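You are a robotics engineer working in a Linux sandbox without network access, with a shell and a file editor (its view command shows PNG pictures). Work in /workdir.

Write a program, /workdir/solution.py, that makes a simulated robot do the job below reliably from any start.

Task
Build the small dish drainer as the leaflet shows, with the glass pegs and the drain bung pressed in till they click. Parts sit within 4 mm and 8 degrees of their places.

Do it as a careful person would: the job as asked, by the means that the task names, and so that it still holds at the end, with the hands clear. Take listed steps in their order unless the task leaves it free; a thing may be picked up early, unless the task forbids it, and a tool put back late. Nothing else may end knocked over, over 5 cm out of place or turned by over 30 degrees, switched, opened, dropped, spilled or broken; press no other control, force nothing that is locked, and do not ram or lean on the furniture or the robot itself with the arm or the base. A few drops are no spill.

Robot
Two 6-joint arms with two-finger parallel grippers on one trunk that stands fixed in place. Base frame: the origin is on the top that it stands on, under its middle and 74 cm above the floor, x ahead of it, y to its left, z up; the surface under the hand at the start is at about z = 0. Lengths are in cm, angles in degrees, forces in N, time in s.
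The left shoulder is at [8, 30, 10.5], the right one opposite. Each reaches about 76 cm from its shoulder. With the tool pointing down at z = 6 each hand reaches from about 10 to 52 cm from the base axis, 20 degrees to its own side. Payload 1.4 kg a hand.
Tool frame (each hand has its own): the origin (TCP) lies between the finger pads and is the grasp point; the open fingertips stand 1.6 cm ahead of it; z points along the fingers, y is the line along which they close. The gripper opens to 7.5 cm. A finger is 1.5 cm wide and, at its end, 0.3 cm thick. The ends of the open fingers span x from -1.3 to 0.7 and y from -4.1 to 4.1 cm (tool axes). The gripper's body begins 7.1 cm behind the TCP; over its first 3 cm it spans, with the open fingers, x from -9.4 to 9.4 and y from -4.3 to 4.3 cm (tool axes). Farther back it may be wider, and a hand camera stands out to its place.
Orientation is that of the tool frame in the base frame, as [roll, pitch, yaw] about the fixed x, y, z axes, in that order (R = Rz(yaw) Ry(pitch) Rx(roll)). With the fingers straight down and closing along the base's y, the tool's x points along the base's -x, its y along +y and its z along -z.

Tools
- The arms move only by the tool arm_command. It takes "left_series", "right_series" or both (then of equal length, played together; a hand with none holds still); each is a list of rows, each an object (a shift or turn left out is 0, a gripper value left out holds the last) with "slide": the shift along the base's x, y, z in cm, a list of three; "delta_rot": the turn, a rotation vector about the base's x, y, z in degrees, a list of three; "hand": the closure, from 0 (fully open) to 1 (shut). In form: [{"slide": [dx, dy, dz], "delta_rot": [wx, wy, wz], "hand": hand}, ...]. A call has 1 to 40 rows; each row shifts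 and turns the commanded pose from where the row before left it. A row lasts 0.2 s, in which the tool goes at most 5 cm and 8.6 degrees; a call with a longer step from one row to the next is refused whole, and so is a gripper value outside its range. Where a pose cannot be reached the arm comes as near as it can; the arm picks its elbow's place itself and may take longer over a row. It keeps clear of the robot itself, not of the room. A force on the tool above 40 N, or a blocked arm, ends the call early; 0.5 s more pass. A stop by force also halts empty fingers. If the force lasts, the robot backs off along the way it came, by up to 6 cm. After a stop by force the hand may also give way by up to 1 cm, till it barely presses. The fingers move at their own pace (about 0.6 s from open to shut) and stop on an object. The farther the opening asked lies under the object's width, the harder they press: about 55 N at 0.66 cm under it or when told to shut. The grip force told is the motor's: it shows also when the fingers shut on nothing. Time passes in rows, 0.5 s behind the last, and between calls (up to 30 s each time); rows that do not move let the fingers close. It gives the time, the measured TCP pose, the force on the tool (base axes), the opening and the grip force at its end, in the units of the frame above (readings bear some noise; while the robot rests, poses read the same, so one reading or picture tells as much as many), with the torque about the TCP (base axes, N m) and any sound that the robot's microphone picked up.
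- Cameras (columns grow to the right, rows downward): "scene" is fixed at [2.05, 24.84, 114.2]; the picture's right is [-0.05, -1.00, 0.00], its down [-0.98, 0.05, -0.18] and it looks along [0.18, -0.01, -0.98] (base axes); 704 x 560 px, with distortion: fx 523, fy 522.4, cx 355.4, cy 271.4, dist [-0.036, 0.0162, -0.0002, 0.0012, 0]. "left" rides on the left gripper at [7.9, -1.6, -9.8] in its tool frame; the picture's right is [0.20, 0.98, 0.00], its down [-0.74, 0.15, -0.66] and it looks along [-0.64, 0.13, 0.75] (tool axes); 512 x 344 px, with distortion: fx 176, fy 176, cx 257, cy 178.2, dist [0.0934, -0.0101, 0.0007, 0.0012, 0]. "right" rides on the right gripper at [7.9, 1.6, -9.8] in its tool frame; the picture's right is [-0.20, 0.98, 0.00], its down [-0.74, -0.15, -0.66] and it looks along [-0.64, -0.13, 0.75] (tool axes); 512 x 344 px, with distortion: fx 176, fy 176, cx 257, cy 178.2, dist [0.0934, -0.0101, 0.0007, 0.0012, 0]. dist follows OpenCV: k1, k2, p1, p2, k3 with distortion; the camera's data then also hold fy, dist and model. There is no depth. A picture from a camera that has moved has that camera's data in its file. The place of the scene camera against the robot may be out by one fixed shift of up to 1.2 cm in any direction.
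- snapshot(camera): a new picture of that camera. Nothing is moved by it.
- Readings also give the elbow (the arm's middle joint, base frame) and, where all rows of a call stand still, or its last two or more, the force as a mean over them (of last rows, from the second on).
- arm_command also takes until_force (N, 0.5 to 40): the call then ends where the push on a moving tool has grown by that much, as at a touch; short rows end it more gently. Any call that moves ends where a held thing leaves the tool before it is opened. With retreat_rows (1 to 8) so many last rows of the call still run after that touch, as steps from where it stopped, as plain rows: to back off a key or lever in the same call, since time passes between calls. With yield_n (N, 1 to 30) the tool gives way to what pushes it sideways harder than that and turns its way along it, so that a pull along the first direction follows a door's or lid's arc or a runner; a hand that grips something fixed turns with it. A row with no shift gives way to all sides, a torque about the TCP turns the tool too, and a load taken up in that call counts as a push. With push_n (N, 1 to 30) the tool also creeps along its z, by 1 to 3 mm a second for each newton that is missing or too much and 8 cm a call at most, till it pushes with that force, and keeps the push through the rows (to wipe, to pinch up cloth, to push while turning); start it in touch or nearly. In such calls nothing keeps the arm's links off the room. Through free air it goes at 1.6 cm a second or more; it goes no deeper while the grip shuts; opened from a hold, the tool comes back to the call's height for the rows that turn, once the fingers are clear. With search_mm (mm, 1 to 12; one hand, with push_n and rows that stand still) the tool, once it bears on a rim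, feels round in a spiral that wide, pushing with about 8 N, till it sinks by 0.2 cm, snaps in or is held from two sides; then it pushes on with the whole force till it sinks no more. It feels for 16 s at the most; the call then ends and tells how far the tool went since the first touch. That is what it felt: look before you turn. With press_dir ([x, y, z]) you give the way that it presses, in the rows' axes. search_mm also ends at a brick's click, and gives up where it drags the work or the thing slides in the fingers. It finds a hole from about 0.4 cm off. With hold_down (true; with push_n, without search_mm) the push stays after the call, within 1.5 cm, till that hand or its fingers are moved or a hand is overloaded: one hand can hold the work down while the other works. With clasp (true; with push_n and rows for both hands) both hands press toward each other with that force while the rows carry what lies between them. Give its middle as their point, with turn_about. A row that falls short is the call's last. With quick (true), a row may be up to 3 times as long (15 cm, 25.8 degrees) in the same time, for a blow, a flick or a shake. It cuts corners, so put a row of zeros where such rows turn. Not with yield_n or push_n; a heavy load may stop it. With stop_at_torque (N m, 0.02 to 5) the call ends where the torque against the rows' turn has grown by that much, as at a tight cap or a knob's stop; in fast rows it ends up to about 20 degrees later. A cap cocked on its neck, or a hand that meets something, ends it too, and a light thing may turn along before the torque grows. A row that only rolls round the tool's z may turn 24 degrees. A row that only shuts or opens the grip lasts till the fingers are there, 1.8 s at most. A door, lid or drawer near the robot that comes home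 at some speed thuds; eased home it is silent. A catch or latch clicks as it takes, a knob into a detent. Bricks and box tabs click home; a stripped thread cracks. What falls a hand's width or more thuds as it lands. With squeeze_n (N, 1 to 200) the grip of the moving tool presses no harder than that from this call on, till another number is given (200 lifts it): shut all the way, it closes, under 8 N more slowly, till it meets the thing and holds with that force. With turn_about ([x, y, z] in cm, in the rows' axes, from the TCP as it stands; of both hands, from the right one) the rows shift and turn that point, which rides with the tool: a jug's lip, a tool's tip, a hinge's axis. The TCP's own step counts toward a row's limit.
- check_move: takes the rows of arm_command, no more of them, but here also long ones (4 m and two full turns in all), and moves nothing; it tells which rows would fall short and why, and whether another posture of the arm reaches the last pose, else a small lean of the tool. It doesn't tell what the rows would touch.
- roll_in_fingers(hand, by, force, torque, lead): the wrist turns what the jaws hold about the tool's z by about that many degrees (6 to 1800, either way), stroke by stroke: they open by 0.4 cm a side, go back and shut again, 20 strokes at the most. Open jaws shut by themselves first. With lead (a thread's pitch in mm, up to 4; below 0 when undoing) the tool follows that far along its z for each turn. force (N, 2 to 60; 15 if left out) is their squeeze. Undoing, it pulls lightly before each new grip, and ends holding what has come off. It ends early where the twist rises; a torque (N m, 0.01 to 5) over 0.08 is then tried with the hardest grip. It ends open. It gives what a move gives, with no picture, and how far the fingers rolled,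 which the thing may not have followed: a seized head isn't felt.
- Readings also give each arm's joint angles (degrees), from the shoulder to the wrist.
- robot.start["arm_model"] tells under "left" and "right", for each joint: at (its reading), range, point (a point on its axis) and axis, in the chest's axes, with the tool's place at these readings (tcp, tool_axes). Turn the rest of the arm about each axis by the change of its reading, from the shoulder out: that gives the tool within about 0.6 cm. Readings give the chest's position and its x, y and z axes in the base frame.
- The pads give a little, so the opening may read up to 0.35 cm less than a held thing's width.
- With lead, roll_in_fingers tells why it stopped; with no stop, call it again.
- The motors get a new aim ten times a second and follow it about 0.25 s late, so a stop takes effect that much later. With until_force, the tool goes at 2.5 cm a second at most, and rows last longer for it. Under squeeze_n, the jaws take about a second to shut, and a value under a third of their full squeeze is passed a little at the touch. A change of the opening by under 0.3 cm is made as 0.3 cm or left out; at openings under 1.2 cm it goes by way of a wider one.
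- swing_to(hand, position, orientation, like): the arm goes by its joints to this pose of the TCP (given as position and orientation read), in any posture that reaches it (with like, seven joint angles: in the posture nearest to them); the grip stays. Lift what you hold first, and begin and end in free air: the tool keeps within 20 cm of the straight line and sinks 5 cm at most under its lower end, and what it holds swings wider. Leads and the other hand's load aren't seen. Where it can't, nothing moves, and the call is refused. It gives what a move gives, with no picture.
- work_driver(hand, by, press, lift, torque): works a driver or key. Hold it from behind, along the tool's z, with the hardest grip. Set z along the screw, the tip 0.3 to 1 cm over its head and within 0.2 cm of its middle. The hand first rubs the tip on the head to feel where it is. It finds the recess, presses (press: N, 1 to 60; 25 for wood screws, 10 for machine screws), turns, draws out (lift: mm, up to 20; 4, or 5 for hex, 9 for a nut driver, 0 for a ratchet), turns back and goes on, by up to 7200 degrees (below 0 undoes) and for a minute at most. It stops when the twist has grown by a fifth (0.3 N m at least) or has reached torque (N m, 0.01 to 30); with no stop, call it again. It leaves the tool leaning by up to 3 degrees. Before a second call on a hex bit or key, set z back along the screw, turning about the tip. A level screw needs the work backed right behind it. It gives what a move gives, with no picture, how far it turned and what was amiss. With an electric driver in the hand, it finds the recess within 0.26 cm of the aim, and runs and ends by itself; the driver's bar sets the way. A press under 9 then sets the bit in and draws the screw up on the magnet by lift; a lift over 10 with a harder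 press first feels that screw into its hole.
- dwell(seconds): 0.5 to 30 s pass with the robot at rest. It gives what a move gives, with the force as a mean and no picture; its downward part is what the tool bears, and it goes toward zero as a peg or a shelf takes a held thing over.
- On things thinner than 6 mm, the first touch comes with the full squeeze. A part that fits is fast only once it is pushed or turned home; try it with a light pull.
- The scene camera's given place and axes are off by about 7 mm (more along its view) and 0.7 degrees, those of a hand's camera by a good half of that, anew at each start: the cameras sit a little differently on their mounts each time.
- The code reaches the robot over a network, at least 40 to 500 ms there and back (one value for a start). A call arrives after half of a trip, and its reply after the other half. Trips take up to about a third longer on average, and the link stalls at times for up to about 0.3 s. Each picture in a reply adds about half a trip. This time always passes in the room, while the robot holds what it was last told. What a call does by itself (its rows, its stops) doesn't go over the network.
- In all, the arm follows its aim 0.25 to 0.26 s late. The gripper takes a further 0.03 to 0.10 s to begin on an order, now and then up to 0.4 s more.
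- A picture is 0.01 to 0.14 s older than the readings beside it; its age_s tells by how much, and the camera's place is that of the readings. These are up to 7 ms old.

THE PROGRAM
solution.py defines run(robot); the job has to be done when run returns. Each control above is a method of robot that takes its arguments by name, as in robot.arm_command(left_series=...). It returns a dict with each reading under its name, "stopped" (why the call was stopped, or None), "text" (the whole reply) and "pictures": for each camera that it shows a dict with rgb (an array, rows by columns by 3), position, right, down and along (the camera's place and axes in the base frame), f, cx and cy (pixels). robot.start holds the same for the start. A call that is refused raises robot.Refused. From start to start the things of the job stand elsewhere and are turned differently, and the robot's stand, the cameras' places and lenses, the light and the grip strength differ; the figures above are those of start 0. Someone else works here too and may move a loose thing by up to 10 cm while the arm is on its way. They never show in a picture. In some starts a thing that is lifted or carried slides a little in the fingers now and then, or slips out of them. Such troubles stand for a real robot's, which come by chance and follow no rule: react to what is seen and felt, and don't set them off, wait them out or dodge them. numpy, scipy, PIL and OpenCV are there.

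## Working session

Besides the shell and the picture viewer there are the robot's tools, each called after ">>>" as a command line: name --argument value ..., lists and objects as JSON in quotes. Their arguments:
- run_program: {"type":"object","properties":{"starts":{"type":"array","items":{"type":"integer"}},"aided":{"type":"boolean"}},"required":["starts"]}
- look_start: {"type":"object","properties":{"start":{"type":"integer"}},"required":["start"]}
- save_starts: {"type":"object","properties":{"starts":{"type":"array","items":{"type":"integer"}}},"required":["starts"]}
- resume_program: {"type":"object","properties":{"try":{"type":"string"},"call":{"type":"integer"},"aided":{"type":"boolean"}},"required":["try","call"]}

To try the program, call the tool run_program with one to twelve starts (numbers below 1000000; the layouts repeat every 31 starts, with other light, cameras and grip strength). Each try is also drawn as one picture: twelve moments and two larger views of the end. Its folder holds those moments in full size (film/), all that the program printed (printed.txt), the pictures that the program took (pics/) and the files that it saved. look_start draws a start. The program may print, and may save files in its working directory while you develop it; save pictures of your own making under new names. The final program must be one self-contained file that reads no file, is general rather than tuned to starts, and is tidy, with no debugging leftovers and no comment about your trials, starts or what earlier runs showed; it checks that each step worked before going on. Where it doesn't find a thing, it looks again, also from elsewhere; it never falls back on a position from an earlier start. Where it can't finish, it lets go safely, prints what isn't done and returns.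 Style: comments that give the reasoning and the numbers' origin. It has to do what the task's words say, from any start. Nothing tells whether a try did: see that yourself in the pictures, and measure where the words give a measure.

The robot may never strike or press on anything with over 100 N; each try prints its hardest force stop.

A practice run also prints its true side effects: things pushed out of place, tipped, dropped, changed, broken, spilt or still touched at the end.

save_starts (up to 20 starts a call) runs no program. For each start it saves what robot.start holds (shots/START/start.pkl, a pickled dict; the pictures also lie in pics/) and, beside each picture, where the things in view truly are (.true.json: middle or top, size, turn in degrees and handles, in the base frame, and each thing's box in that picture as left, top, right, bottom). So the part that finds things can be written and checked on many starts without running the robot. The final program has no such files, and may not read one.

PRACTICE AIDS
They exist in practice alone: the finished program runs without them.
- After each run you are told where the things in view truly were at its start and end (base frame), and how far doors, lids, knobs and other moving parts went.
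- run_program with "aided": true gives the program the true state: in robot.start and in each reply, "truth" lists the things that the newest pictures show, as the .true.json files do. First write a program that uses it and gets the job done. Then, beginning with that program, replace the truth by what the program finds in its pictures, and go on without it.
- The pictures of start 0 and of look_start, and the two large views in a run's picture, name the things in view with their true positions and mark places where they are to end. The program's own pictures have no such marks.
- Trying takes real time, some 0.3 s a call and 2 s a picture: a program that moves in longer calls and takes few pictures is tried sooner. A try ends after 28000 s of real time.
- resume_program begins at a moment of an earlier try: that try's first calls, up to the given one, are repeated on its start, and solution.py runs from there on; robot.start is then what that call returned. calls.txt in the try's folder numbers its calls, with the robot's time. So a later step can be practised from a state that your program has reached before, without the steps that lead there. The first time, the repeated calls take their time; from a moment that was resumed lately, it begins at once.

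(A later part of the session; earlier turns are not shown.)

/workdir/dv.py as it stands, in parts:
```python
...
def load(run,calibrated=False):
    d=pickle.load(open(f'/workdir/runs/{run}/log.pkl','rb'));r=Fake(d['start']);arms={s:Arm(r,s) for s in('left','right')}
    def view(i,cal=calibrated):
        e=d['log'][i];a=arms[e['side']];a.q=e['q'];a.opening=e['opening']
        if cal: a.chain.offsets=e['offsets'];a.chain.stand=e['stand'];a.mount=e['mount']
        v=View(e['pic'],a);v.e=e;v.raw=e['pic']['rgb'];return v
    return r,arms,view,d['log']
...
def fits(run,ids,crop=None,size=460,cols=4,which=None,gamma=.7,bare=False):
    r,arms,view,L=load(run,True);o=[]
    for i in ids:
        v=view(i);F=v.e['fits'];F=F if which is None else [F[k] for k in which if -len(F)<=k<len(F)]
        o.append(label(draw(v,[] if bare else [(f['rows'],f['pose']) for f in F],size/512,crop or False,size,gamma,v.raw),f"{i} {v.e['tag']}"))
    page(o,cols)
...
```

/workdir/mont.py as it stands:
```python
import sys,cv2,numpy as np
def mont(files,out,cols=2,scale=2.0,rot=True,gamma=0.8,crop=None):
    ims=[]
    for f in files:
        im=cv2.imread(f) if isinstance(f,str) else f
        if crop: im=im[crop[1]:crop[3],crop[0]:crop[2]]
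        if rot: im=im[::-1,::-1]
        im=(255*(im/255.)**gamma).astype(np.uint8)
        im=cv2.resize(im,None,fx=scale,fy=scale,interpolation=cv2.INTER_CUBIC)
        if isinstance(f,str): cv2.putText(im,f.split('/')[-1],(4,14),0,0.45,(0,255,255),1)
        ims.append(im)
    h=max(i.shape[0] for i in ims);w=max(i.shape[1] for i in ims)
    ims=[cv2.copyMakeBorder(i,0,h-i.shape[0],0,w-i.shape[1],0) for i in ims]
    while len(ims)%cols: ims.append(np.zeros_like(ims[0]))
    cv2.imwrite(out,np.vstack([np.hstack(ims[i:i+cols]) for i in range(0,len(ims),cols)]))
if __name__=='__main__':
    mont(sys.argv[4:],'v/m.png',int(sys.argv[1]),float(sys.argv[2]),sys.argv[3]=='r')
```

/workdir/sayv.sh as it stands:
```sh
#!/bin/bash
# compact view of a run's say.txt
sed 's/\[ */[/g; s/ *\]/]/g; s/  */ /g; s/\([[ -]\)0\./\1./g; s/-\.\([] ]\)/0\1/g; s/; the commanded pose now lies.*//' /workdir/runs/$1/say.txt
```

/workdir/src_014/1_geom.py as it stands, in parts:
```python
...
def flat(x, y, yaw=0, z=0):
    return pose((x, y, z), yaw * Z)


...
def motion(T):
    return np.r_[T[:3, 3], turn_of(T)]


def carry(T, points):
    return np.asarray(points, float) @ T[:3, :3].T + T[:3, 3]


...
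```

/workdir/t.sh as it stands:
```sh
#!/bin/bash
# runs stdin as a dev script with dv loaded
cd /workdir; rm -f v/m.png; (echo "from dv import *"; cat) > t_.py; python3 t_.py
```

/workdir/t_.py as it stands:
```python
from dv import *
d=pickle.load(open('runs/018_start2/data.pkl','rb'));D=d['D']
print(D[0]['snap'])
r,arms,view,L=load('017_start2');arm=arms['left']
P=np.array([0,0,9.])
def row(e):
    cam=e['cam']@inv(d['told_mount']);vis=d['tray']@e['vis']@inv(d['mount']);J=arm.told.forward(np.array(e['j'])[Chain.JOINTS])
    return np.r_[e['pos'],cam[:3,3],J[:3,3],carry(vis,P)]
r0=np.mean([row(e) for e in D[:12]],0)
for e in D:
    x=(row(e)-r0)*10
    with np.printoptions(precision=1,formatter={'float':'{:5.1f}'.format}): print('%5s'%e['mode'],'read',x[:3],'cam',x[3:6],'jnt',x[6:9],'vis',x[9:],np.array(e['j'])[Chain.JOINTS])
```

```bash
cd /workdir && cat > pk.py <<'E'
from dv import *
D={s:pickle.load(open(f'runs/017_start{s}/data.pkl','rb')) for s in (0,2,3,7,12,30)}
def show(s,p,n=99):
    R=[d for d in D[s] if d['kind']!='K' and not d['free'] and d['part']==p][:n]
    print('--',s,p,R[0]['kind'],R[0]['axis'])
    for d in R: print('v%d'%d['view'],d['pre'][[0,1,2,5]],'->',d['post'],(d['force']-d['f0']).round(0),(d['stopped'] or '')[15:17],'local',motion(inv(R[0]['local'])@d['local']))
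E
python3 - <<'E'
from pk import *
for s,p,n in((2,6,10),(30,6,7),(7,5,12),(3,2,12),(12,0,8)): show(s,p,n)
E
```

```text
-- 2 6 cup [ 0.  0. -1.]
v111 [0.05 0.05 1.51 0.1 ] -> [ 0.02  0.05  1.21 -0.04  0.14  0.2 ] [-1.  0.  0.] 5  local [ 0. -0.  0.  0. -0. -0.]
v111 [ 0.   -0.17  1.52 -0.09] -> [ 0.08 -0.1   1.2   0.29 -0.13 -0.1 ] [0. 1. 2.] 5  local [ 0. -0.  0.  0. -0. -0.]
v111 [ 0.11 -0.1   1.67 -0.1 ] -> [ 0.22  0.    1.2  -0.11 -0.16  0.1 ] [ 1. -0.  0.] 7  local [ 0. -0.  0.  0. -0. -0.]
v112 [-0.02 -0.01  1.47 -0.01] -> [ 0.06  0.01  1.14  0.05 -0.12  0.09] [-3.  2. -1.] 6  local [-0.    0.03 -0.    0.21 -0.04 -0.06]
v112 [-0.04  0.09  1.58  0.09] -> [-0.04  0.03  1.24  0.24  0.09  0.19] [-0.  2. -1.] 6  local [-0.    0.03 -0.    0.21 -0.04 -0.06]
v112 [ 0.05 -0.1   1.66 -0.02] -> [ 0.14 -0.09  1.12 -0.24 -0.13 -0.01] [-2.  0. -1.] 7  local [-0.    0.03 -0.    0.21 -0.04 -0.06]
v113 [-0.03 -0.02  1.62 -0.12] -> [-0.09  0.05  1.15  0.11  0.02 -0.12] [1. 1. 0.] 7  local [-0.01  0.01 -0.01  0.11  0.02 -0.03]
v113 [ 0.12 -0.17  1.55  0.08] -> [ 0.08 -0.17  1.17  0.23 -0.27  0.08] [-0. -0.  2.] 6  local [-0.01  0.01 -0.01  0.11  0.02 -0.03]
v113 [-0.05 -0.03  1.58  0.08] -> [-0.1   0.21  1.13  0.3   0.23 -0.02] [-3.  2. -2.] 6  local [-0.01  0.01 -0.01  0.11  0.02 -0.03]
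v114 [ 0.15 -0.04  1.54  0.23] -> [ 0.2   0.19  1.26  0.21 -0.06  0.24] [-2.  0. -1.] 6  local [-0.01  0.02 -0.    0.17 -0.   -0.01]
-- 30 6 cup [ 0. -0. -1.]
v107 [-0.05 -0.08  1.53  0.11] -> [-0.04 -0.04  1.15  0.01 -0.19  0.11] [-1.  1.  2.] 6  local [-0.  0.  0.  0.  0. -0.]
v107 [ 0.03  0.06  1.46 -0.29] -> [ 0.01  0.09  1.37  0.41 -0.4  -0.2 ] [ 3. -1.  4.] 5  local [-0.  0.  0.  0.  0. -0.]
v107 [ 0.02 -0.2   1.93 -0.28] -> [ 0.01 -0.11  1.95 -0.78  0.12 -0.28] [  2.  -0. -14.] 3  local [-0.  0.  0.  0.  0. -0.]
v108 [ 0.01 -0.15  1.55  0.09] -> [ 0.07  0.06  1.37  0.23 -0.15  0.07] [ 0. -0.  0.] 4  local [-0.03 -0.73 -1.35 -5.9   0.33  0.3 ]
v108 [-0.06  0.01  1.61 -0.31] -> [-0.07  0.01  1.31 -0.16 -0.05 -0.31] [2. 2. 3.] 5  local [-0.03 -0.73 -1.35 -5.9   0.33  0.3 ]
v108 [ 0.07 -0.02  1.49 -0.01] -> [ 0.11  0.24  1.35  0.54 -0.06 -0.02] [ 1. -0. -1.] 4  local [-0.03 -0.73 -1.35 -5.9   0.33  0.3 ]
v109 [ 0.06 -0.02  1.52  0.  ] -> [ 0.   -0.03  1.11 -0.03  0.06  0.01] [ 1. -1.  2.] 6  local [-0.03 -0.72 -1.36 -5.83  0.34  0.38]
-- 7 5 hoop [ 0.09  0.19 -0.98]
v109 [-0.    0.01  2.01  0.04] -> [ 0.08  0.1   1.55  0.   -0.22  0.15] [-3. -0.  1.] 7  local [ 0. -0.  0. -0. -0. -0.]
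v109 [-0.02  0.05  2.01 -0.04] -> [-0.04  0.12  1.54  0.11 -0.22  0.06] [-5.  1. -2.] 7  local [ 0. -0.  0. -0. -0. -0.]
v109 [ 0.02  0.12  2.01 -0.16] -> [-0.01  0.22  1.53  0.2  -0.32 -0.23] [0. 1. 1.] 7  local [ 0. -0.  0. -0. -0. -0.]
v110 [-0.06  0.11  2.07  0.03] -> [-0.05  0.19  1.55  0.4  -0.18 -0.05] [ 3. -1.  4.] 7  local [-0.04 -0.02 -0.01  0.09  0.28 -0.11]
v110 [ 0.02 -0.05  2.06 -0.11] -> [ 0.04  0.1   1.53 -0.11 -0.27  0.01] [-4.  1. -3.] 7  local [-0.04 -0.02 -0.01  0.09  0.28 -0.11]
v110 [-0.04  0.01  2.02 -0.27] -> [-0.01  0.    1.56  0.1  -0.17 -0.37] [-3.  2.  0.] 7  local [-0.04 -0.02 -0.01  0.09  0.28 -0.11]
v111 [ 0.23 -0.07  1.98 -0.11] -> [ 0.12  0.07  1.55  0.09 -0.33 -0.18] [-5.  0. -1.] 7  local [ 0.01 -0.02  0.    0.13  0.15  0.09]
v111 [0.04 0.08 2.   0.04] -> [-0.07  0.24  1.53  0.4  -0.14  0.24] [-5.  1. -2.] 7  local [ 0.01 -0.02  0.    0.13  0.15  0.09]
v111 [-0.01  0.12  2.08  0.22] -> [ 0.01  0.22  1.56  0.09 -0.33  0.32] [-2.  0. -1.] 7  local [ 0.01 -0.02  0.    0.13  0.15  0.09]
v112 [-0.03  0.05  2.06  0.03] -> [ 0.    0.1   1.53  0.13 -0.27  0.04] [-6.  0. -1.] 7  local [-0.05  0.04 -0.02  0.36  0.28  0.02]
v112 [-0.16  0.    2.09  0.02] -> [-0.27  0.12  1.53  0.26  0.52 -0.05] [1. 0. 2.] 8  local [-0.05  0.04 -0.02  0.36  0.28  0.02]
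v112 [-0.22  0.12  2.15  0.1 ] -> [-0.33  0.28  1.5  -0.16  0.53  0.12] [-1. -1.  1.] 8  local [-0.05  0.04 -0.02  0.36  0.28  0.02]
-- 3 2 hoop [ 0.51  0.15 -0.85]
v45 [-0.06  0.02  2.22  0.14] -> [-0.14 -0.13  1.5  -0.3   0.53  0.34] [-1.  0. -1.] 8  local [-0. -0.  0.  0.  0.  0.]
v45 [0.01 0.04 2.03 0.04] -> [-0.26 -0.11  1.48 -0.34  0.23 -0.06] [-0. -0. -2.] 8  local [-0. -0.  0.  0.  0.  0.]
v45 [-0.04 -0.02  1.98  0.19] -> [-0.23 -0.03  0.8  -0.5   0.35 -0.16] [1. 1. 0.]  local [-0. -0.  0.  0.  0.  0.]
v46 [ 0.08 -0.1   1.93  0.26] -> [-0.15 -0.15  0.73 -0.01  0.04  0.11] [-1. -0.  0.]  local [ 0.06 -0.   -0.03  0.02 -0.16 -0.32]
v46 [0.1  0.04 2.05 0.16] -> [-0.06 -0.06  1.45  0.    0.14  0.11] [-2. -1. -1.] 8  local [ 0.06 -0.   -0.03  0.02 -0.16 -0.32]
v46 [ 0.17 -0.08  2.14 -0.19] -> [-0.1  -0.17  1.38  0.04  0.44 -0.29] [-1. -1. -2.] 9  local [ 0.06 -0.   -0.03  0.02 -0.16 -0.32]
v47 [-0.04 -0.23  2.06  0.  ] -> [-0.09 -0.23  1.39 -0.06  0.2   0.05] [ 0.  0. -3.] 8  local [ 0.1   0.01 -0.03  0.05 -0.31 -0.59]
v47 [-0.04  0.04  2.06 -0.05] -> [-0.1  -0.08  1.44  0.1   0.08 -0.05] [2. 1. 3.] 7  local [ 0.1   0.01 -0.03  0.05 -0.31 -0.59]
v47 [-0.09 -0.02  2.08  0.25] -> [-0.29 -0.15  1.42 -0.51  0.24  0.2 ] [-1.  0. -2.] 9  local [ 0.1   0.01 -0.03  0.05 -0.31 -0.59]
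v48 [-0.17  0.    2.14  0.12] -> [-0.39 -0.19  1.35 -0.08  0.41  0.12] [-1. -1. -1.] 10 local [ 0.1   0.13 -0.07  0.3  -0.25 -0.51]
v48 [ 0.05 -0.03  1.96 -0.23] -> [-0.29 -0.25  1.36  0.03  0.5  -0.23] [-1. -1. -2.] 9  local [ 0.1   0.13 -0.07  0.3  -0.25 -0.51]
v48 [-0.06 -0.03  2.11  0.06] -> [-0.37 -0.31  1.34 -0.47  0.75  0.07] [-1. -1. -0.] 9  local [ 0.1   0.13 -0.07  0.3  -0.25 -0.51]
-- 12 0 rail [ 0.01  0.   -1.  ]
v17 [0.16 0.09 1.74 0.09] -> [ 0.01  0.01  1.44 -0.11 -0.06 -0.1 ] [1. 2. 3.] 6  local [0. 0. 0. 0. 0. 0.]
v17 [0.01 0.01 1.98 0.1 ] -> [ 0.02  0.04  1.39  0.18 -0.15  0.19] [-3. -0. -1.] 8  local [0. 0. 0. 0. 0. 0.]
v17 [ 0.09 -0.21  1.81 -0.1 ] -> [ 0.04 -0.19  1.43 -0.01  0.04 -0.11] [-1. -0. -1.] 6  local [0. 0. 0. 0. 0. 0.]
v18 [0.01 0.12 1.92 0.34] -> [-0.03  0.11  1.76  0.02  0.07  0.22] [-1.  0.  0.] 5  local [ 0.    0.   -0.    0.06 -0.05 -0.06]
v18 [0.13 0.12 1.82 0.11] -> [0.08 0.13 1.77 0.34 0.27 0.2 ] [-3. -1. -0.] 3  local [ 0.    0.   -0.    0.06 -0.05 -0.06]
v18 [0.02 0.05 2.06 0.02] -> [0.01 0.05 1.74 0.03 0.17 0.02] [-2. -2. -0.] 6  local [ 0.    0.   -0.    0.06 -0.05 -0.06]
v19 [-0.02  0.12  1.82  0.3 ] -> [-0.2   0.13  1.63  0.08  0.3  -0.01] [-3. -1.  0.] 6  local [-0.06 -0.03 -0.19  0.09  0.07 -0.07]
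v19 [0.01 0.08 1.96 0.2 ] -> [-0.13  0.15  1.62  0.18  0.2   0.09] [-0. -1. -1.] 6  local [-0.06 -0.03 -0.19  0.09  0.07 -0.07]
```

```bash
cd /workdir && ./sayv.sh 017_start7 | awk '/== hoop/{n++} n==4' | awk '/== cup/{exit}1' | grep -v "PECK\|^ >\|^ L[0-9. L]*>" | cut -c1-230; ./sayv.sh 017_start2 | awk '/== cup/,/== divider/' | grep -v "PECK\|^ >\|^ L[0-9. L]*>" | cut -c1-230
```

```text
== hoop 0 605
 v103 hoop stand .92 385 [-.04 .16 -.15 .68 .26 .08] v104 hoop stand .93 353 [-.22 .32 -.12 .55 .33 .14] L0.13 L0.11
 v105 hoop stand .83 336 [.01 .23 -.08 .57 -.05 -.39] shut .48 [-.16 -.15 -.03 .76 -.23 .31] axis [-.18 .1 -.98] x [-.03 -1. -.09] [-61.53 26.46 77.38 75.52 103.9 26.18]
 held .88 73 [.01 .01 .01 -.31 -.13 -.02] slid .94 [-.11 -.08 .18 -.79 -.08 .5]0.48 [-2. -3.8 -1.8]
 v107 base .99 543 [.03 -.02 -.01 .11 .03 -.01] site .99 438 [. -.01 .02 .01 .01 .] held .79 73 [.04 .01 .01 -.07 -.17 -.1] slid .80 [.13 .03 -.11 -.08 -.84 -.3]
 v108 base .99 490 [-.03 .07 .05 .05 .1 .] site .99 386 [0 . 0 .01 .01 -.01] held .74 73 [.04 .04 .01 -.11 -.21 .03] slid .67 [-.05 -.08 .1 -.75 -.6 .16]
 L0.49 L0.08 v109 base .99 479 [0 .07 .06 .15 -.04 .04] site .99 385 [0 . 0 .01 .02 -.01] held .72 74 [. . .01 -.29 -.11 -.06] slid .73 [-.03 -.07 -.12 -1. -.25 -.05]
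 L0.32 L0.03 v110 base 1.00 480 [-.01 .04 .06 .12 -.06 .03] site 1.00 386 [-.01 . -.01 .01 .03 -.01] held .64 76 [-.04 -.02 . -.2 .16 -.18] slid .70 [.03 -.11 -.18 -1.27 .17 -.2]
 L0.44 L0.07 v111 base 1.00 482 [-.01 .08 .07 .19 .09 -.06] site 1.00 387 [0 . -.01 .01 .02 -.02] held .53 76 [.02 -.02 .02 -.16 .04 .03] slid .68 [.28 -.25 .37 -1.54 -2.73 -.16]
 L0.32 L0.04 v112 base 1.00 482 [-.01 .07 .07 .11 .08 -.04] site .99 386 [0 . -.01 .01 .02 -.01] held .41 76 [-.05 .04 -.01 .07 .17 -.05] slid .64 [.36 -.47 .18 -2.73 -3.24 -.49]
 L0.39 L0.14 v113 base .99 485 [.02 .03 .07 .11 -.05 -.01] site .99 390 [0 . -.01 .01 .02 -.02] held .42 76 [-.02 -.05 0 -.24 .15 .21] slid .65 [.62 -.65 .33 -3.68 -4.53 -1.39]
 v114 base .99 485 [.02 .04 .07 .13 -.07 -.01] site .98 389 [0 . -.01 . .03 -.02] held .43 76 [-.01 -.09 .01 -.38 .11 .03] slid .69 [.6 -.68 .35 -3.83 -4.48 -1.26] off [-.03 -.04 2.4 -.11 -.21 -.22]
 L0.37 L0.07 v115 base .99 481 [-.04 .06 .07 .12 .04 .] site .98 386 [0 . -.01 .01 .03 -.02] held .45 76 [0 -.02 0 -.04 .1 .17] slid .63 [.52 -.7 .55 -3.95 -4.03 -.99] off [-.05 -.07 2.46 .38 .12 .24]
 DOWN [.11 .42 1.42 1.05 -.47 -.05]
 v116 base .99 493 [-.03 -.01 .07 .03 -.05 .17] site .99 401 [-.01 . -.01 .01 .02 -.02] held .25 75 [-.06 .04 -.01 .06 .09 -.1] slid .59 [.71 -.9 .32 -5.24 -4.81 -1.17] off [.36 .29 3.33 .87 -.95 -.36]
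 L0.47 L0.04 v117 base .98 484 [-.04 .05 .08 .13 .05 .] site .97 389 [-.01 . -.01 .01 .03 -.01] held .34 74 [-.05 .01 -.01 -.09 .17 -.03] slid .59 [.9 -.63 .76 -3.11 -4.83 -1.81] off [0 -.12 2.36 -.27 .17 -.06]
 DOWN [-.02 .19 1.26 .3 -.26 -.03]
 v118 base .99 490 [.05 . .05 . -.06 -.08] site .99 396 [-.01 . -.01 .01 .02 -.01] held .26 76 [0 -.01 0 -.06 .03 .07] slid .54 [.53 -.41 .13 -2.52 -1.17 -1.07] off [.35 -.06 3.4 -.05 -.99 .18]
 L0.38 L0.08 v119 base .98 478 [-.01 .05 .07 .11 .09 -.05] site .98 382 [-.01 . -.01 .01 .03 -.01] held .38 74 [-.02 .01 .01 -.09 .05 -.15] slid .63 [.97 -.82 .88 -3.99 -5.7 -1.93] off [-.1 -.11 2.37 -.11 .36 -.13]
 DOWN [-.16 .58 .82 1.27 -.13 -.06]
 v120 base .99 497 [.02 -.03 .06 .09 -.03 -.08] site .99 398 [-.01 . -.02 .02 .02 -.01] held .24 76 [.02 0 .01 -.08 -.03 .02] slid .42 [2.73 -.27 .49 -1.34 -15.23 -3.49] off [.1 .44 3.36 1.19 -.43 .06]
 L0.39 L0.03 v121 base .98 483 [-.02 .11 .07 .23 .09 .03] site .98 385 [-.01 . -.01 .02 .03 -.02] held .35 74 [.01 .03 . .06 0 .12] slid .66 [1.87 -.53 .42 -2.89 -10.41 -2.69] off [-.06 -.05 2.34 .08 -.04 -.13]
 DOWN [-.17 .68 .74 1.51 .04 .03]
 v122 base .98 497 [. .02 .07 .13 -.02 -.05] site .98 399 [-.01 . -.01 .01 .02 -.02] held .26 73 [.02 .02 .01 . -.09 -.13] slid .52 [2.21 -.35 .43 -1.8 -11.48 -2.71] off [0 .56 3.34 1.39 -.24 -.29]
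 L0.43 L0.03 v123 base .99 479 [-.03 .09 .06 .26 .08 .04] site .99 384 [-.01 . -.01 .02 .02 -.02] held .33 76 [0 .01 0 .08 .02 .08] slid .57 [2.22 -.1 .26 -.63 -10.56 -2.22] off [-.04 -.09 2.37 0 .29 -.06]
 L0.03 DOWN [-.06 .13 .01 .35 -.08 .3]
 v124 base .94 483 [-.02 .06 .07 .15 .06 .] placed .38 74 [-.33 .34 .03 -.78 -.62 -.85]
== cup 0 666
 v105 cup .92 134 [.02 .2 .07 .15 .01 -.25] v106 cup .98 161 [0 -.13 .04 .29 .02 .33] L0.37 L0.14
 v107 cup .71 135 [.04 .07 -.03 .14 -.07 .44] shut 5.54 [-.06 .02 .07 .13 -.06 -.18] axis [0 . -1.] x [-1. 0 .] [57.56 6.37 111.66 60.28 89.28 60.99]
 held .72 135 [. .01 . .03 -.03 -.05] slid .72 [0 .01 .01 .03 -.04 -.14]5.54 [.6 .1 -2.5]
 v109 base .99 467 [-.05 -.02 .04 .12 -.04 .09] held .73 135 [. .01 .01 .03 -.02 .] slid .74 [.02 0 .06 -.11 -.11 .27]
 v110 base .96 305 [.02 .13 .02 .14 .07 .05] held .71 135 [0 .04 0 .21 -.02 .01] slid .71 [. .04 -.01 .26 -.04 .07]
 L0.42 L0.05 v111 base .98 300 [.15 .03 .01 .04 .04 -.2] held .74 135 [. .03 .01 .15 -.02 .12] slid .75 [.01 .03 .01 .18 -.05 .2]
 L0.12 L0.19 v112 base .98 298 [.04 .05 -.02 .11 .04 -.13] held .75 135 [0 .05 .01 .36 -.06 .07] slid .75 [.01 .06 . .43 -.12 .11]
 L0.21 L0.12 v113 base .98 290 [.05 .03 .03 .07 .01 0] held .73 135 [-.01 .04 . .27 -.01 .1] slid .73 [0 .05 . .3 -.02 .13]
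 L0.36 L0.13 v114 base .99 299 [-.04 .03 -.05 .11 .04 -.06] held .74 135 [0 .05 .01 .32 -.03 .11] slid .75 [. .05 .01 .37 -.06 .17]
 v115 base .98 296 [-.1 .04 .11 .11 .2 .04] held .74 135 [-.01 .05 . .33 .01 .14] slid .75 [0 .05 . .39 0 .22] off [.02 -.06 1.69 -.02 .18 .21]
 L0.33 L0.09 v116 base .98 299 [.03 .05 -.04 .06 .03 -.03] held .75 135 [-.01 .05 .02 .29 .02 .11] slid .77 [0 .05 .02 .34 .02 .22] off [.14 -.06 1.67 -.36 -.4 .24]
 DOWN [-.02 .15 1.24 .03 .05 -.07]
 v117 base .98 299 [-.12 0 .11 .12 .24 -.01] held .73 135 [-.01 .06 -.01 .41 .06 .1] slid .74 [-.01 .06 -.03 .52 .1 .18] off [-.24 -.17 2.27 -.09 .32 -.07]
 L0.54 L0.09 v118 base .98 298 [.02 .04 -.03 .04 .06 .06] held .76 135 [-.01 .06 .01 .43 -.02 .08] slid .76 [0 .07 .01 .5 -.05 .13] off [.05 .1 1.71 .31 -.24 -.07]
 DOWN [.05 .2 1.19 -.06 .03 -.05]
 v119 base .97 304 [-.18 .03 .08 .17 .25 .1] held .69 135 [-.01 .05 .01 .33 .03 .1] slid .70 [-.01 .06 .01 .38 .05 .15] off [-.22 -.22 2.49 -.31 .36 .05]
 L0.33 L0.04 v120 base .99 298 [-.02 .1 . .18 .24 -.13] held .73 135 [-.01 .05 .01 .35 -.04 .07] slid .75 [0 .06 .01 .4 -.07 .15] off [.08 -.07 1.74 -.08 -.06 .21]
 DOWN [.03 -.06 1.18 -.28 -.02 .1]
 v121 base .98 298 [-.05 -.03 .01 .07 .06 .07] held .70 135 [-.01 .01 .01 -.12 .04 .14] slid .70 [-.01 . .01 -.17 .05 .23] off [-.16 -.5 2.37 -.89 -.07 .09]
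 L0.47 L0.11 v122 base .99 294 [-.06 .08 .04 .14 .23 -.01] held .76 135 [-.01 .02 . -.02 0 .15] slid .76 [0 .02 . -.02 -.01 .22] off [-.01 .14 1.64 .3 .18 -.14]
 DOWN [-.05 .04 1.16 .1 .06 .12]
 v123 base .99 304 [-.08 -.03 .04 .08 .07 .08] held .69 135 [-.02 .01 -.02 -.06 .05 .1] slid .71 [-.01 .01 -.03 -.04 .09 .22] off [-.19 -.32 2.4 -.14 .07 .02]
 L0.34 L0.15 v124 base .97 302 [.08 .06 .01 .11 -.02 -.11] held .74 135 [-.01 .01 . -.1 0 .17] slid .76 [. .01 . -.11 -.02 .29] off [.1 -.16 1.88 .16 -.06 .3]
 DOWN [.03 -.01 1.15 0 -.09 -.01]
 v125 base .98 298 [-.07 0 .07 .12 . .07] held .72 135 [-.01 .01 -.02 -.06 .06 .15] slid .71 [-.01 .01 -.02 -.05 .1 .24] off [-.21 -.3 2.18 -.2 .15 -.15]
 L0.23 L0.09 v126 base .99 299 [.04 .08 -.03 .11 .07 -.05] held .74 135 [-.01 .02 . -.06 0 .14] slid .73 [-.01 .02 . -.07 -.01 .18] off [-.01 .06 1.81 -.34 -.06 .14]
 DOWN [.05 .09 .06 .35 -.17 .04]
 v127 base .96 373 [-.11 . .08 .1 .16 .01] placed .97 148 [-.03 .11 .08 .58 .13 -.11]
== divider 0 798
```

```bash
cd /workdir && ./t.sh <<'E'
fits('017_start7',[109,112,114,116],crop=(256,105,150),size=480,cols=4,which=[1,-1])
import shutil;shutil.copy('v/m.png','v/a.png')
fits('017_start2',[111,113,114,116],crop=(256,110,230),size=480,cols=4,which=[0,-2])
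a=cv2.imread('v/a.png');b=cv2.imread('v/m.png');cv2.imwrite('v/m.png',np.vstack([a,b]))
E
```

```text
(no output)
```

View /workdir/v/m.png

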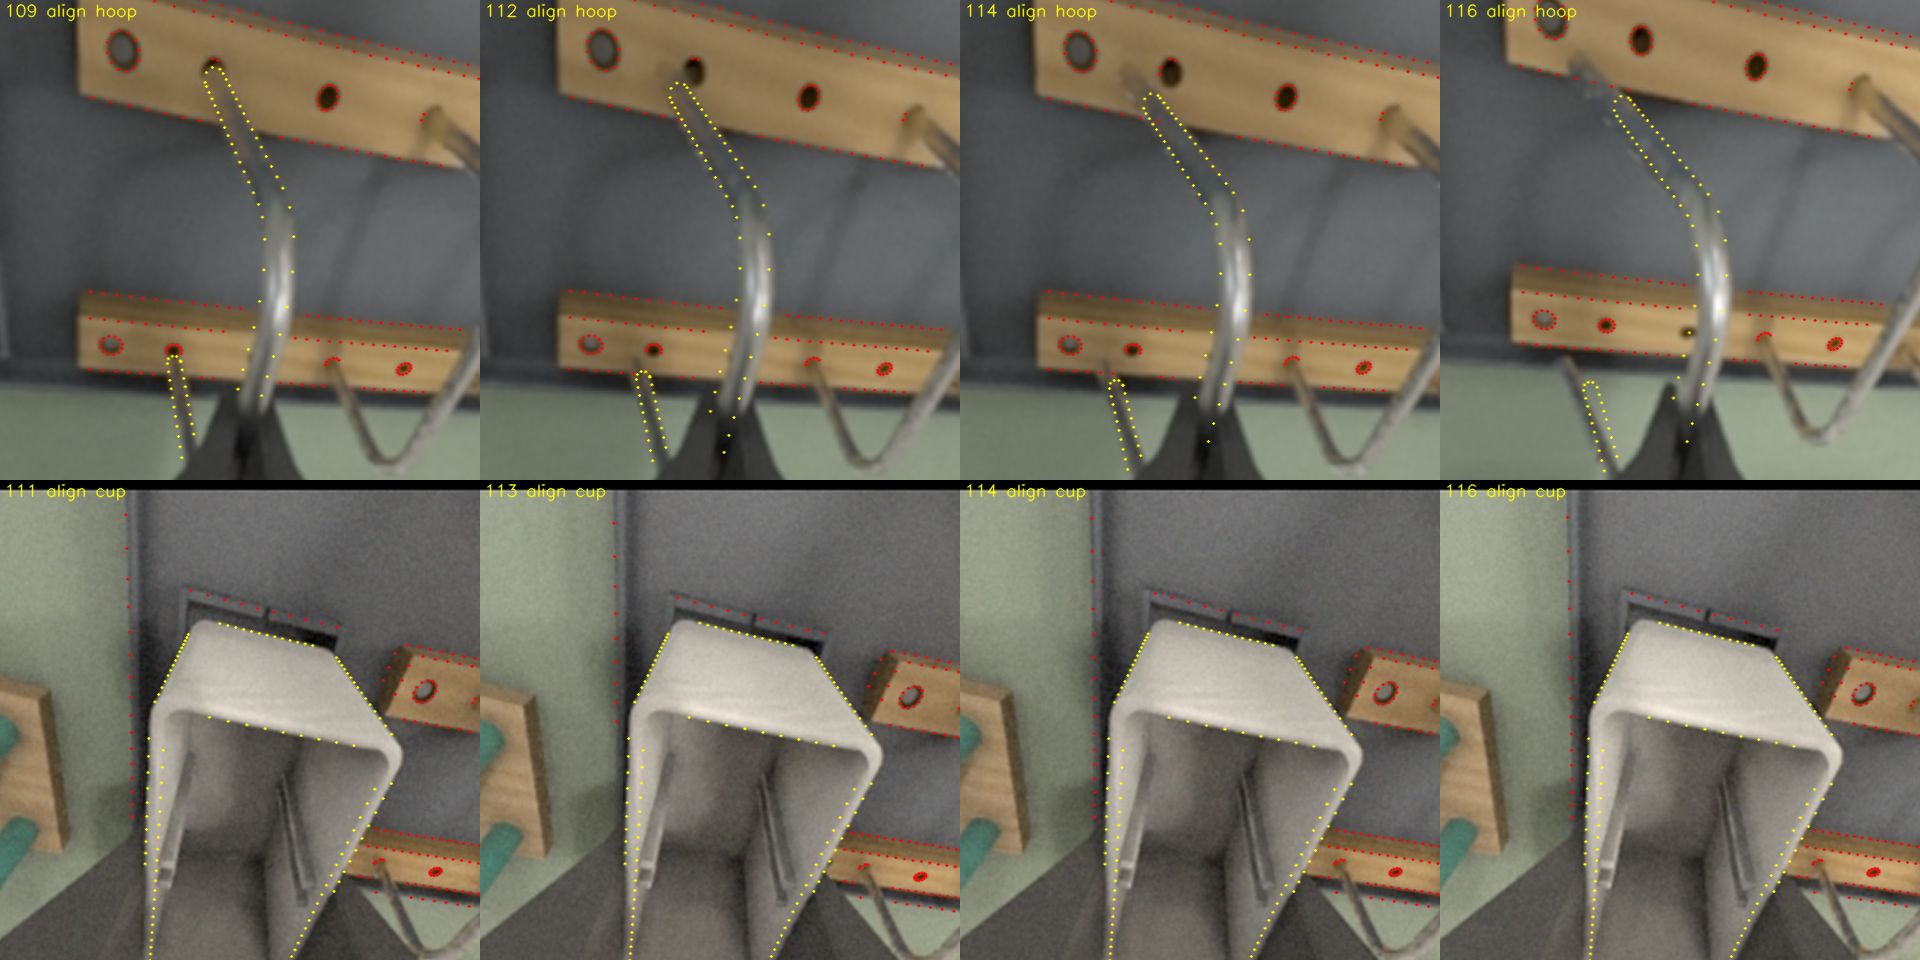

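```bash
cd /workdir && for r in runs/016* runs/017* runs/015*; do r=${r#runs/}; ./sayv.sh $r | awk '/== cup/,/== divider/' | grep -o "placed.*\|shut.*" | cut -c1-110 | tr '\n' ' '; echo $r; done; ./t.sh <<'E'
for run in sorted(glob.glob('runs/01[67]*')):
    L=pickle.load(open(run+'/log.pkl','rb'))['log']
    o={}
    for e in L:
        T=e['truth'] or []
        b=[t for t in T if t['name']=='drainer base']
        if not b: continue
        B=flat(*b[0]['centre'][:2],b[0]['yaw'])
        for t in T:
            p=carry(inv(B),t['centre'])
            if t['name']=='cutlery cup' and abs(p[2]-5.1)<.1 and abs(p[0]-15)<1: o['cup']=p[:2]
            if t['name']=='drainer rail' and abs(p[2]-1.7)<.1 and abs(p[0]+4.5)<1: o['rail%d'%round(p[1])]=p[:2]
    print(run[5:],o)
E
```

```text
shut 5.54 [-.05 .06 .06 .05 -.26 -.32] axis [.17 .01 -.98] x [-.98 -.08 -.17] [50.73 10.23 106.97 61.06 96.42  placed .86 148 [.1 .17 .11 .36 .19 -.05] 016_start0
shut 5.53 [.01 .02 .05 .11 -.25 -.65] axis [.17 .01 -.98] x [-.98 -.06 -.18] [59.99 4.27 112.89 57.36 97.44 65 placed .89 148 [.02 .06 -.01 .07 -.1 .01] 016_start1
shut 5.53 [.02 .04 .24 -.44 -.04 -.47] axis [.18 -.01 -.98] x [-.98 -.01 -.18] [62.62 9.13 107.48 60.27 95.54  placed .88 148 [-.04 .12 .05 .44 .1 -.13] 016_start12
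shut to .0 cm on the cup 016_start16
shut 5.54 [.01 .03 .05 -.01 -.26 -.31] axis [.17 . -.98] x [-.98 -.01 -.17] [62.5 1.74 115.36 56.15 98.19 65.4 placed .89 148 [-.03 .13 .05 -.16 -.09 -.48] 016_start2
shut 5.53 [.15 .01 .08 -.01 -.17 -.35] axis [.18 0 -.98] x [-.98 .01 -.18] [72.24 49.66 46.05 80.79 97.96 72.6 placed .97 148 [-.01 -.04 -.01 -.05 -.13 .45] 016_start26
016_start3
shut 5.54 [.02 .03 .12 -.06 -.4 -.55] axis [.17 -.03 -.99] x [-.98 .13 -.17] [58.75 .92 116.79 57.65 96.75 50. placed .92 148 [.03 .09 .07 .16 -.01 -.38] 016_start30
016_start4
shut 5.55 [-.01 .03 .13 .1 -.32 -.23] axis [.17 -.01 -.98] x [-.98 .06 -.18] [64.16 3.66 114.01 57.71 99.92 60 placed .95 148 [-.03 .14 -.05 .12 -.1 -.38] 016_start6
shut 5.54 [.06 .03 .06 -.11 -.22 -.48] axis [.17 -.03 -.98] x [-.97 .15 -.18] [57.25 6.18 111.07 55.24 97.47 4 placed .93 148 [0 .11 .04 .2 0 -.39] 016_start7
shut 5.55 [-.08 . -.05 .12 -.03 .08] axis [-.17 -.03 -.98] x [.97 .14 -.18] [77.67 -5.6 123.14 62.75 78.76 -95 placed .91 148 [.04 -.11 . -.06 .04 .59] 016_start8
017_start0
017_start12
shut 5.54 [-.06 .02 .07 .13 -.06 -.18] axis [0 . -1.] x [-1. 0 .] [57.56 6.37 111.66 60.28 89.28 60.99] placed .97 148 [-.03 .11 .08 .58 .13 -.11] 017_start2
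shut 5.54 [-.03 .04 .18 .21 -.48 -.34] axis [.09 0 -1.] x [-.99 .08 -.09] [42.59 6.22 111.51 58.79 92.35 38.76 placed .93 148 [-.03 .02 .02 .54 . -.06] 017_start3
shut 5.54 [.03 . .1 -.29 -.13 -.32] axis [-.01 -.01 -1.] x [-.99 .13 .01] [54.22 7.14 111.47 63.04 88.6 46.07] placed .96 161 [-.08 .21 .01 .5 .23 -.23] 017_start30
shut 5.54 [-.01 .02 .19 -.04 -.17 -.21] axis [0 0 -1.] x [-.99 .15 .] [53.08 12.18 104.86 62.24 89.69 43.51] placed .95 148 [-.04 .12 .01 .6 .09 -.13] 017_start7
shut 5.53 [-.06 .04 -.17 -.02 -.27 -.72] axis [.17 .01 -.99] x [-.98 -.06 -.17] [59.44 4.27 113.63 56.52 97.09 placed .94 165 [-.02 -.11 -.12 .09 .1 -.39] 015_start1
shut 5.54 [-.06 .07 -.12 -.25 -.2 -1.06] axis [.17 .02 -.99] x [-.97 -.15 -.17] [48.58 -3.19 120.84 54.48 98.4 placed .85 165 [-.04 -.02 -.1 .12 .07 .12] 015_start5
016_start0 {'rail9': array([-4.5,  8.9]), 'rail0': array([-4.5, -0.1]), 'cup': array([14.9,  4.6])}
016_start1 {'rail9': array([-4.56,  8.92]), 'rail0': array([-4.5 , -0.08]), 'cup': array([14.82,  4.66])}
016_start12 {'rail9': array([-4.4 ,  8.95]), 'rail0': array([-4.42,  0.01]), 'cup': array([14.97,  4.42])}
016_start16 {'rail9': array([-4.66,  8.92]), 'rail0': array([-4.6 , -0.08])}
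016_start2 {'rail9': array([-4.56,  8.92]), 'rail0': array([-4.5 , -0.08]), 'cup': array([14.92,  4.56])}
016_start26 {'rail9': array([-4.63,  8.9 ]), 'rail0': array([-4.5 , -0.11]), 'cup': array([15.01,  4.66])}
016_start3 {'rail9': array([-4.4,  8.9]), 'rail0': array([-4.5,  0. ])}
016_start30 {'rail9': array([-4.46,  8.92]), 'rail0': array([-4.5 , -0.08]), 'cup': array([15.03,  4.36])}
016_start4 {}
016_start6 {'rail9': array([-4.58,  8.97]), 'rail0': array([-4.6 , -0.04]), 'cup': array([14.88,  4.59])}
016_start7 {'rail9': array([-4.46,  8.92]), 'rail0': array([-4.5 , -0.08]), 'cup': array([15.02,  4.46])}
016_start8 {'rail9': array([-4.46,  8.92]), 'rail0': array([-4.5 , -0.08]), 'cup': array([14.92,  4.46])}
017_start0 {'rail9': array([-4.34,  8.98]), 'rail0': array([-4.4 , -0.02])}
017_start12 {'rail9': array([-4.4 ,  8.95])}
017_start2 {'rail9': array([-4.46,  9.02]), 'rail0': array([-4.4 ,  0.02]), 'cup': array([14.92,  4.66])}
017_start3 {'rail9': array([-4.5,  9. ]), 'rail0': array([-4.5,  0. ]), 'cup': array([14.9,  4.5])}
017_start30 {'rail9': array([-4.56,  9.02]), 'rail0': array([-4.6 ,  0.02]), 'cup': array([15.03,  4.36])}
017_start7 {'rail9': array([-4.56,  8.92]), 'rail0': array([-4.6 , -0.08]), 'cup': array([14.92,  4.46])}
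```

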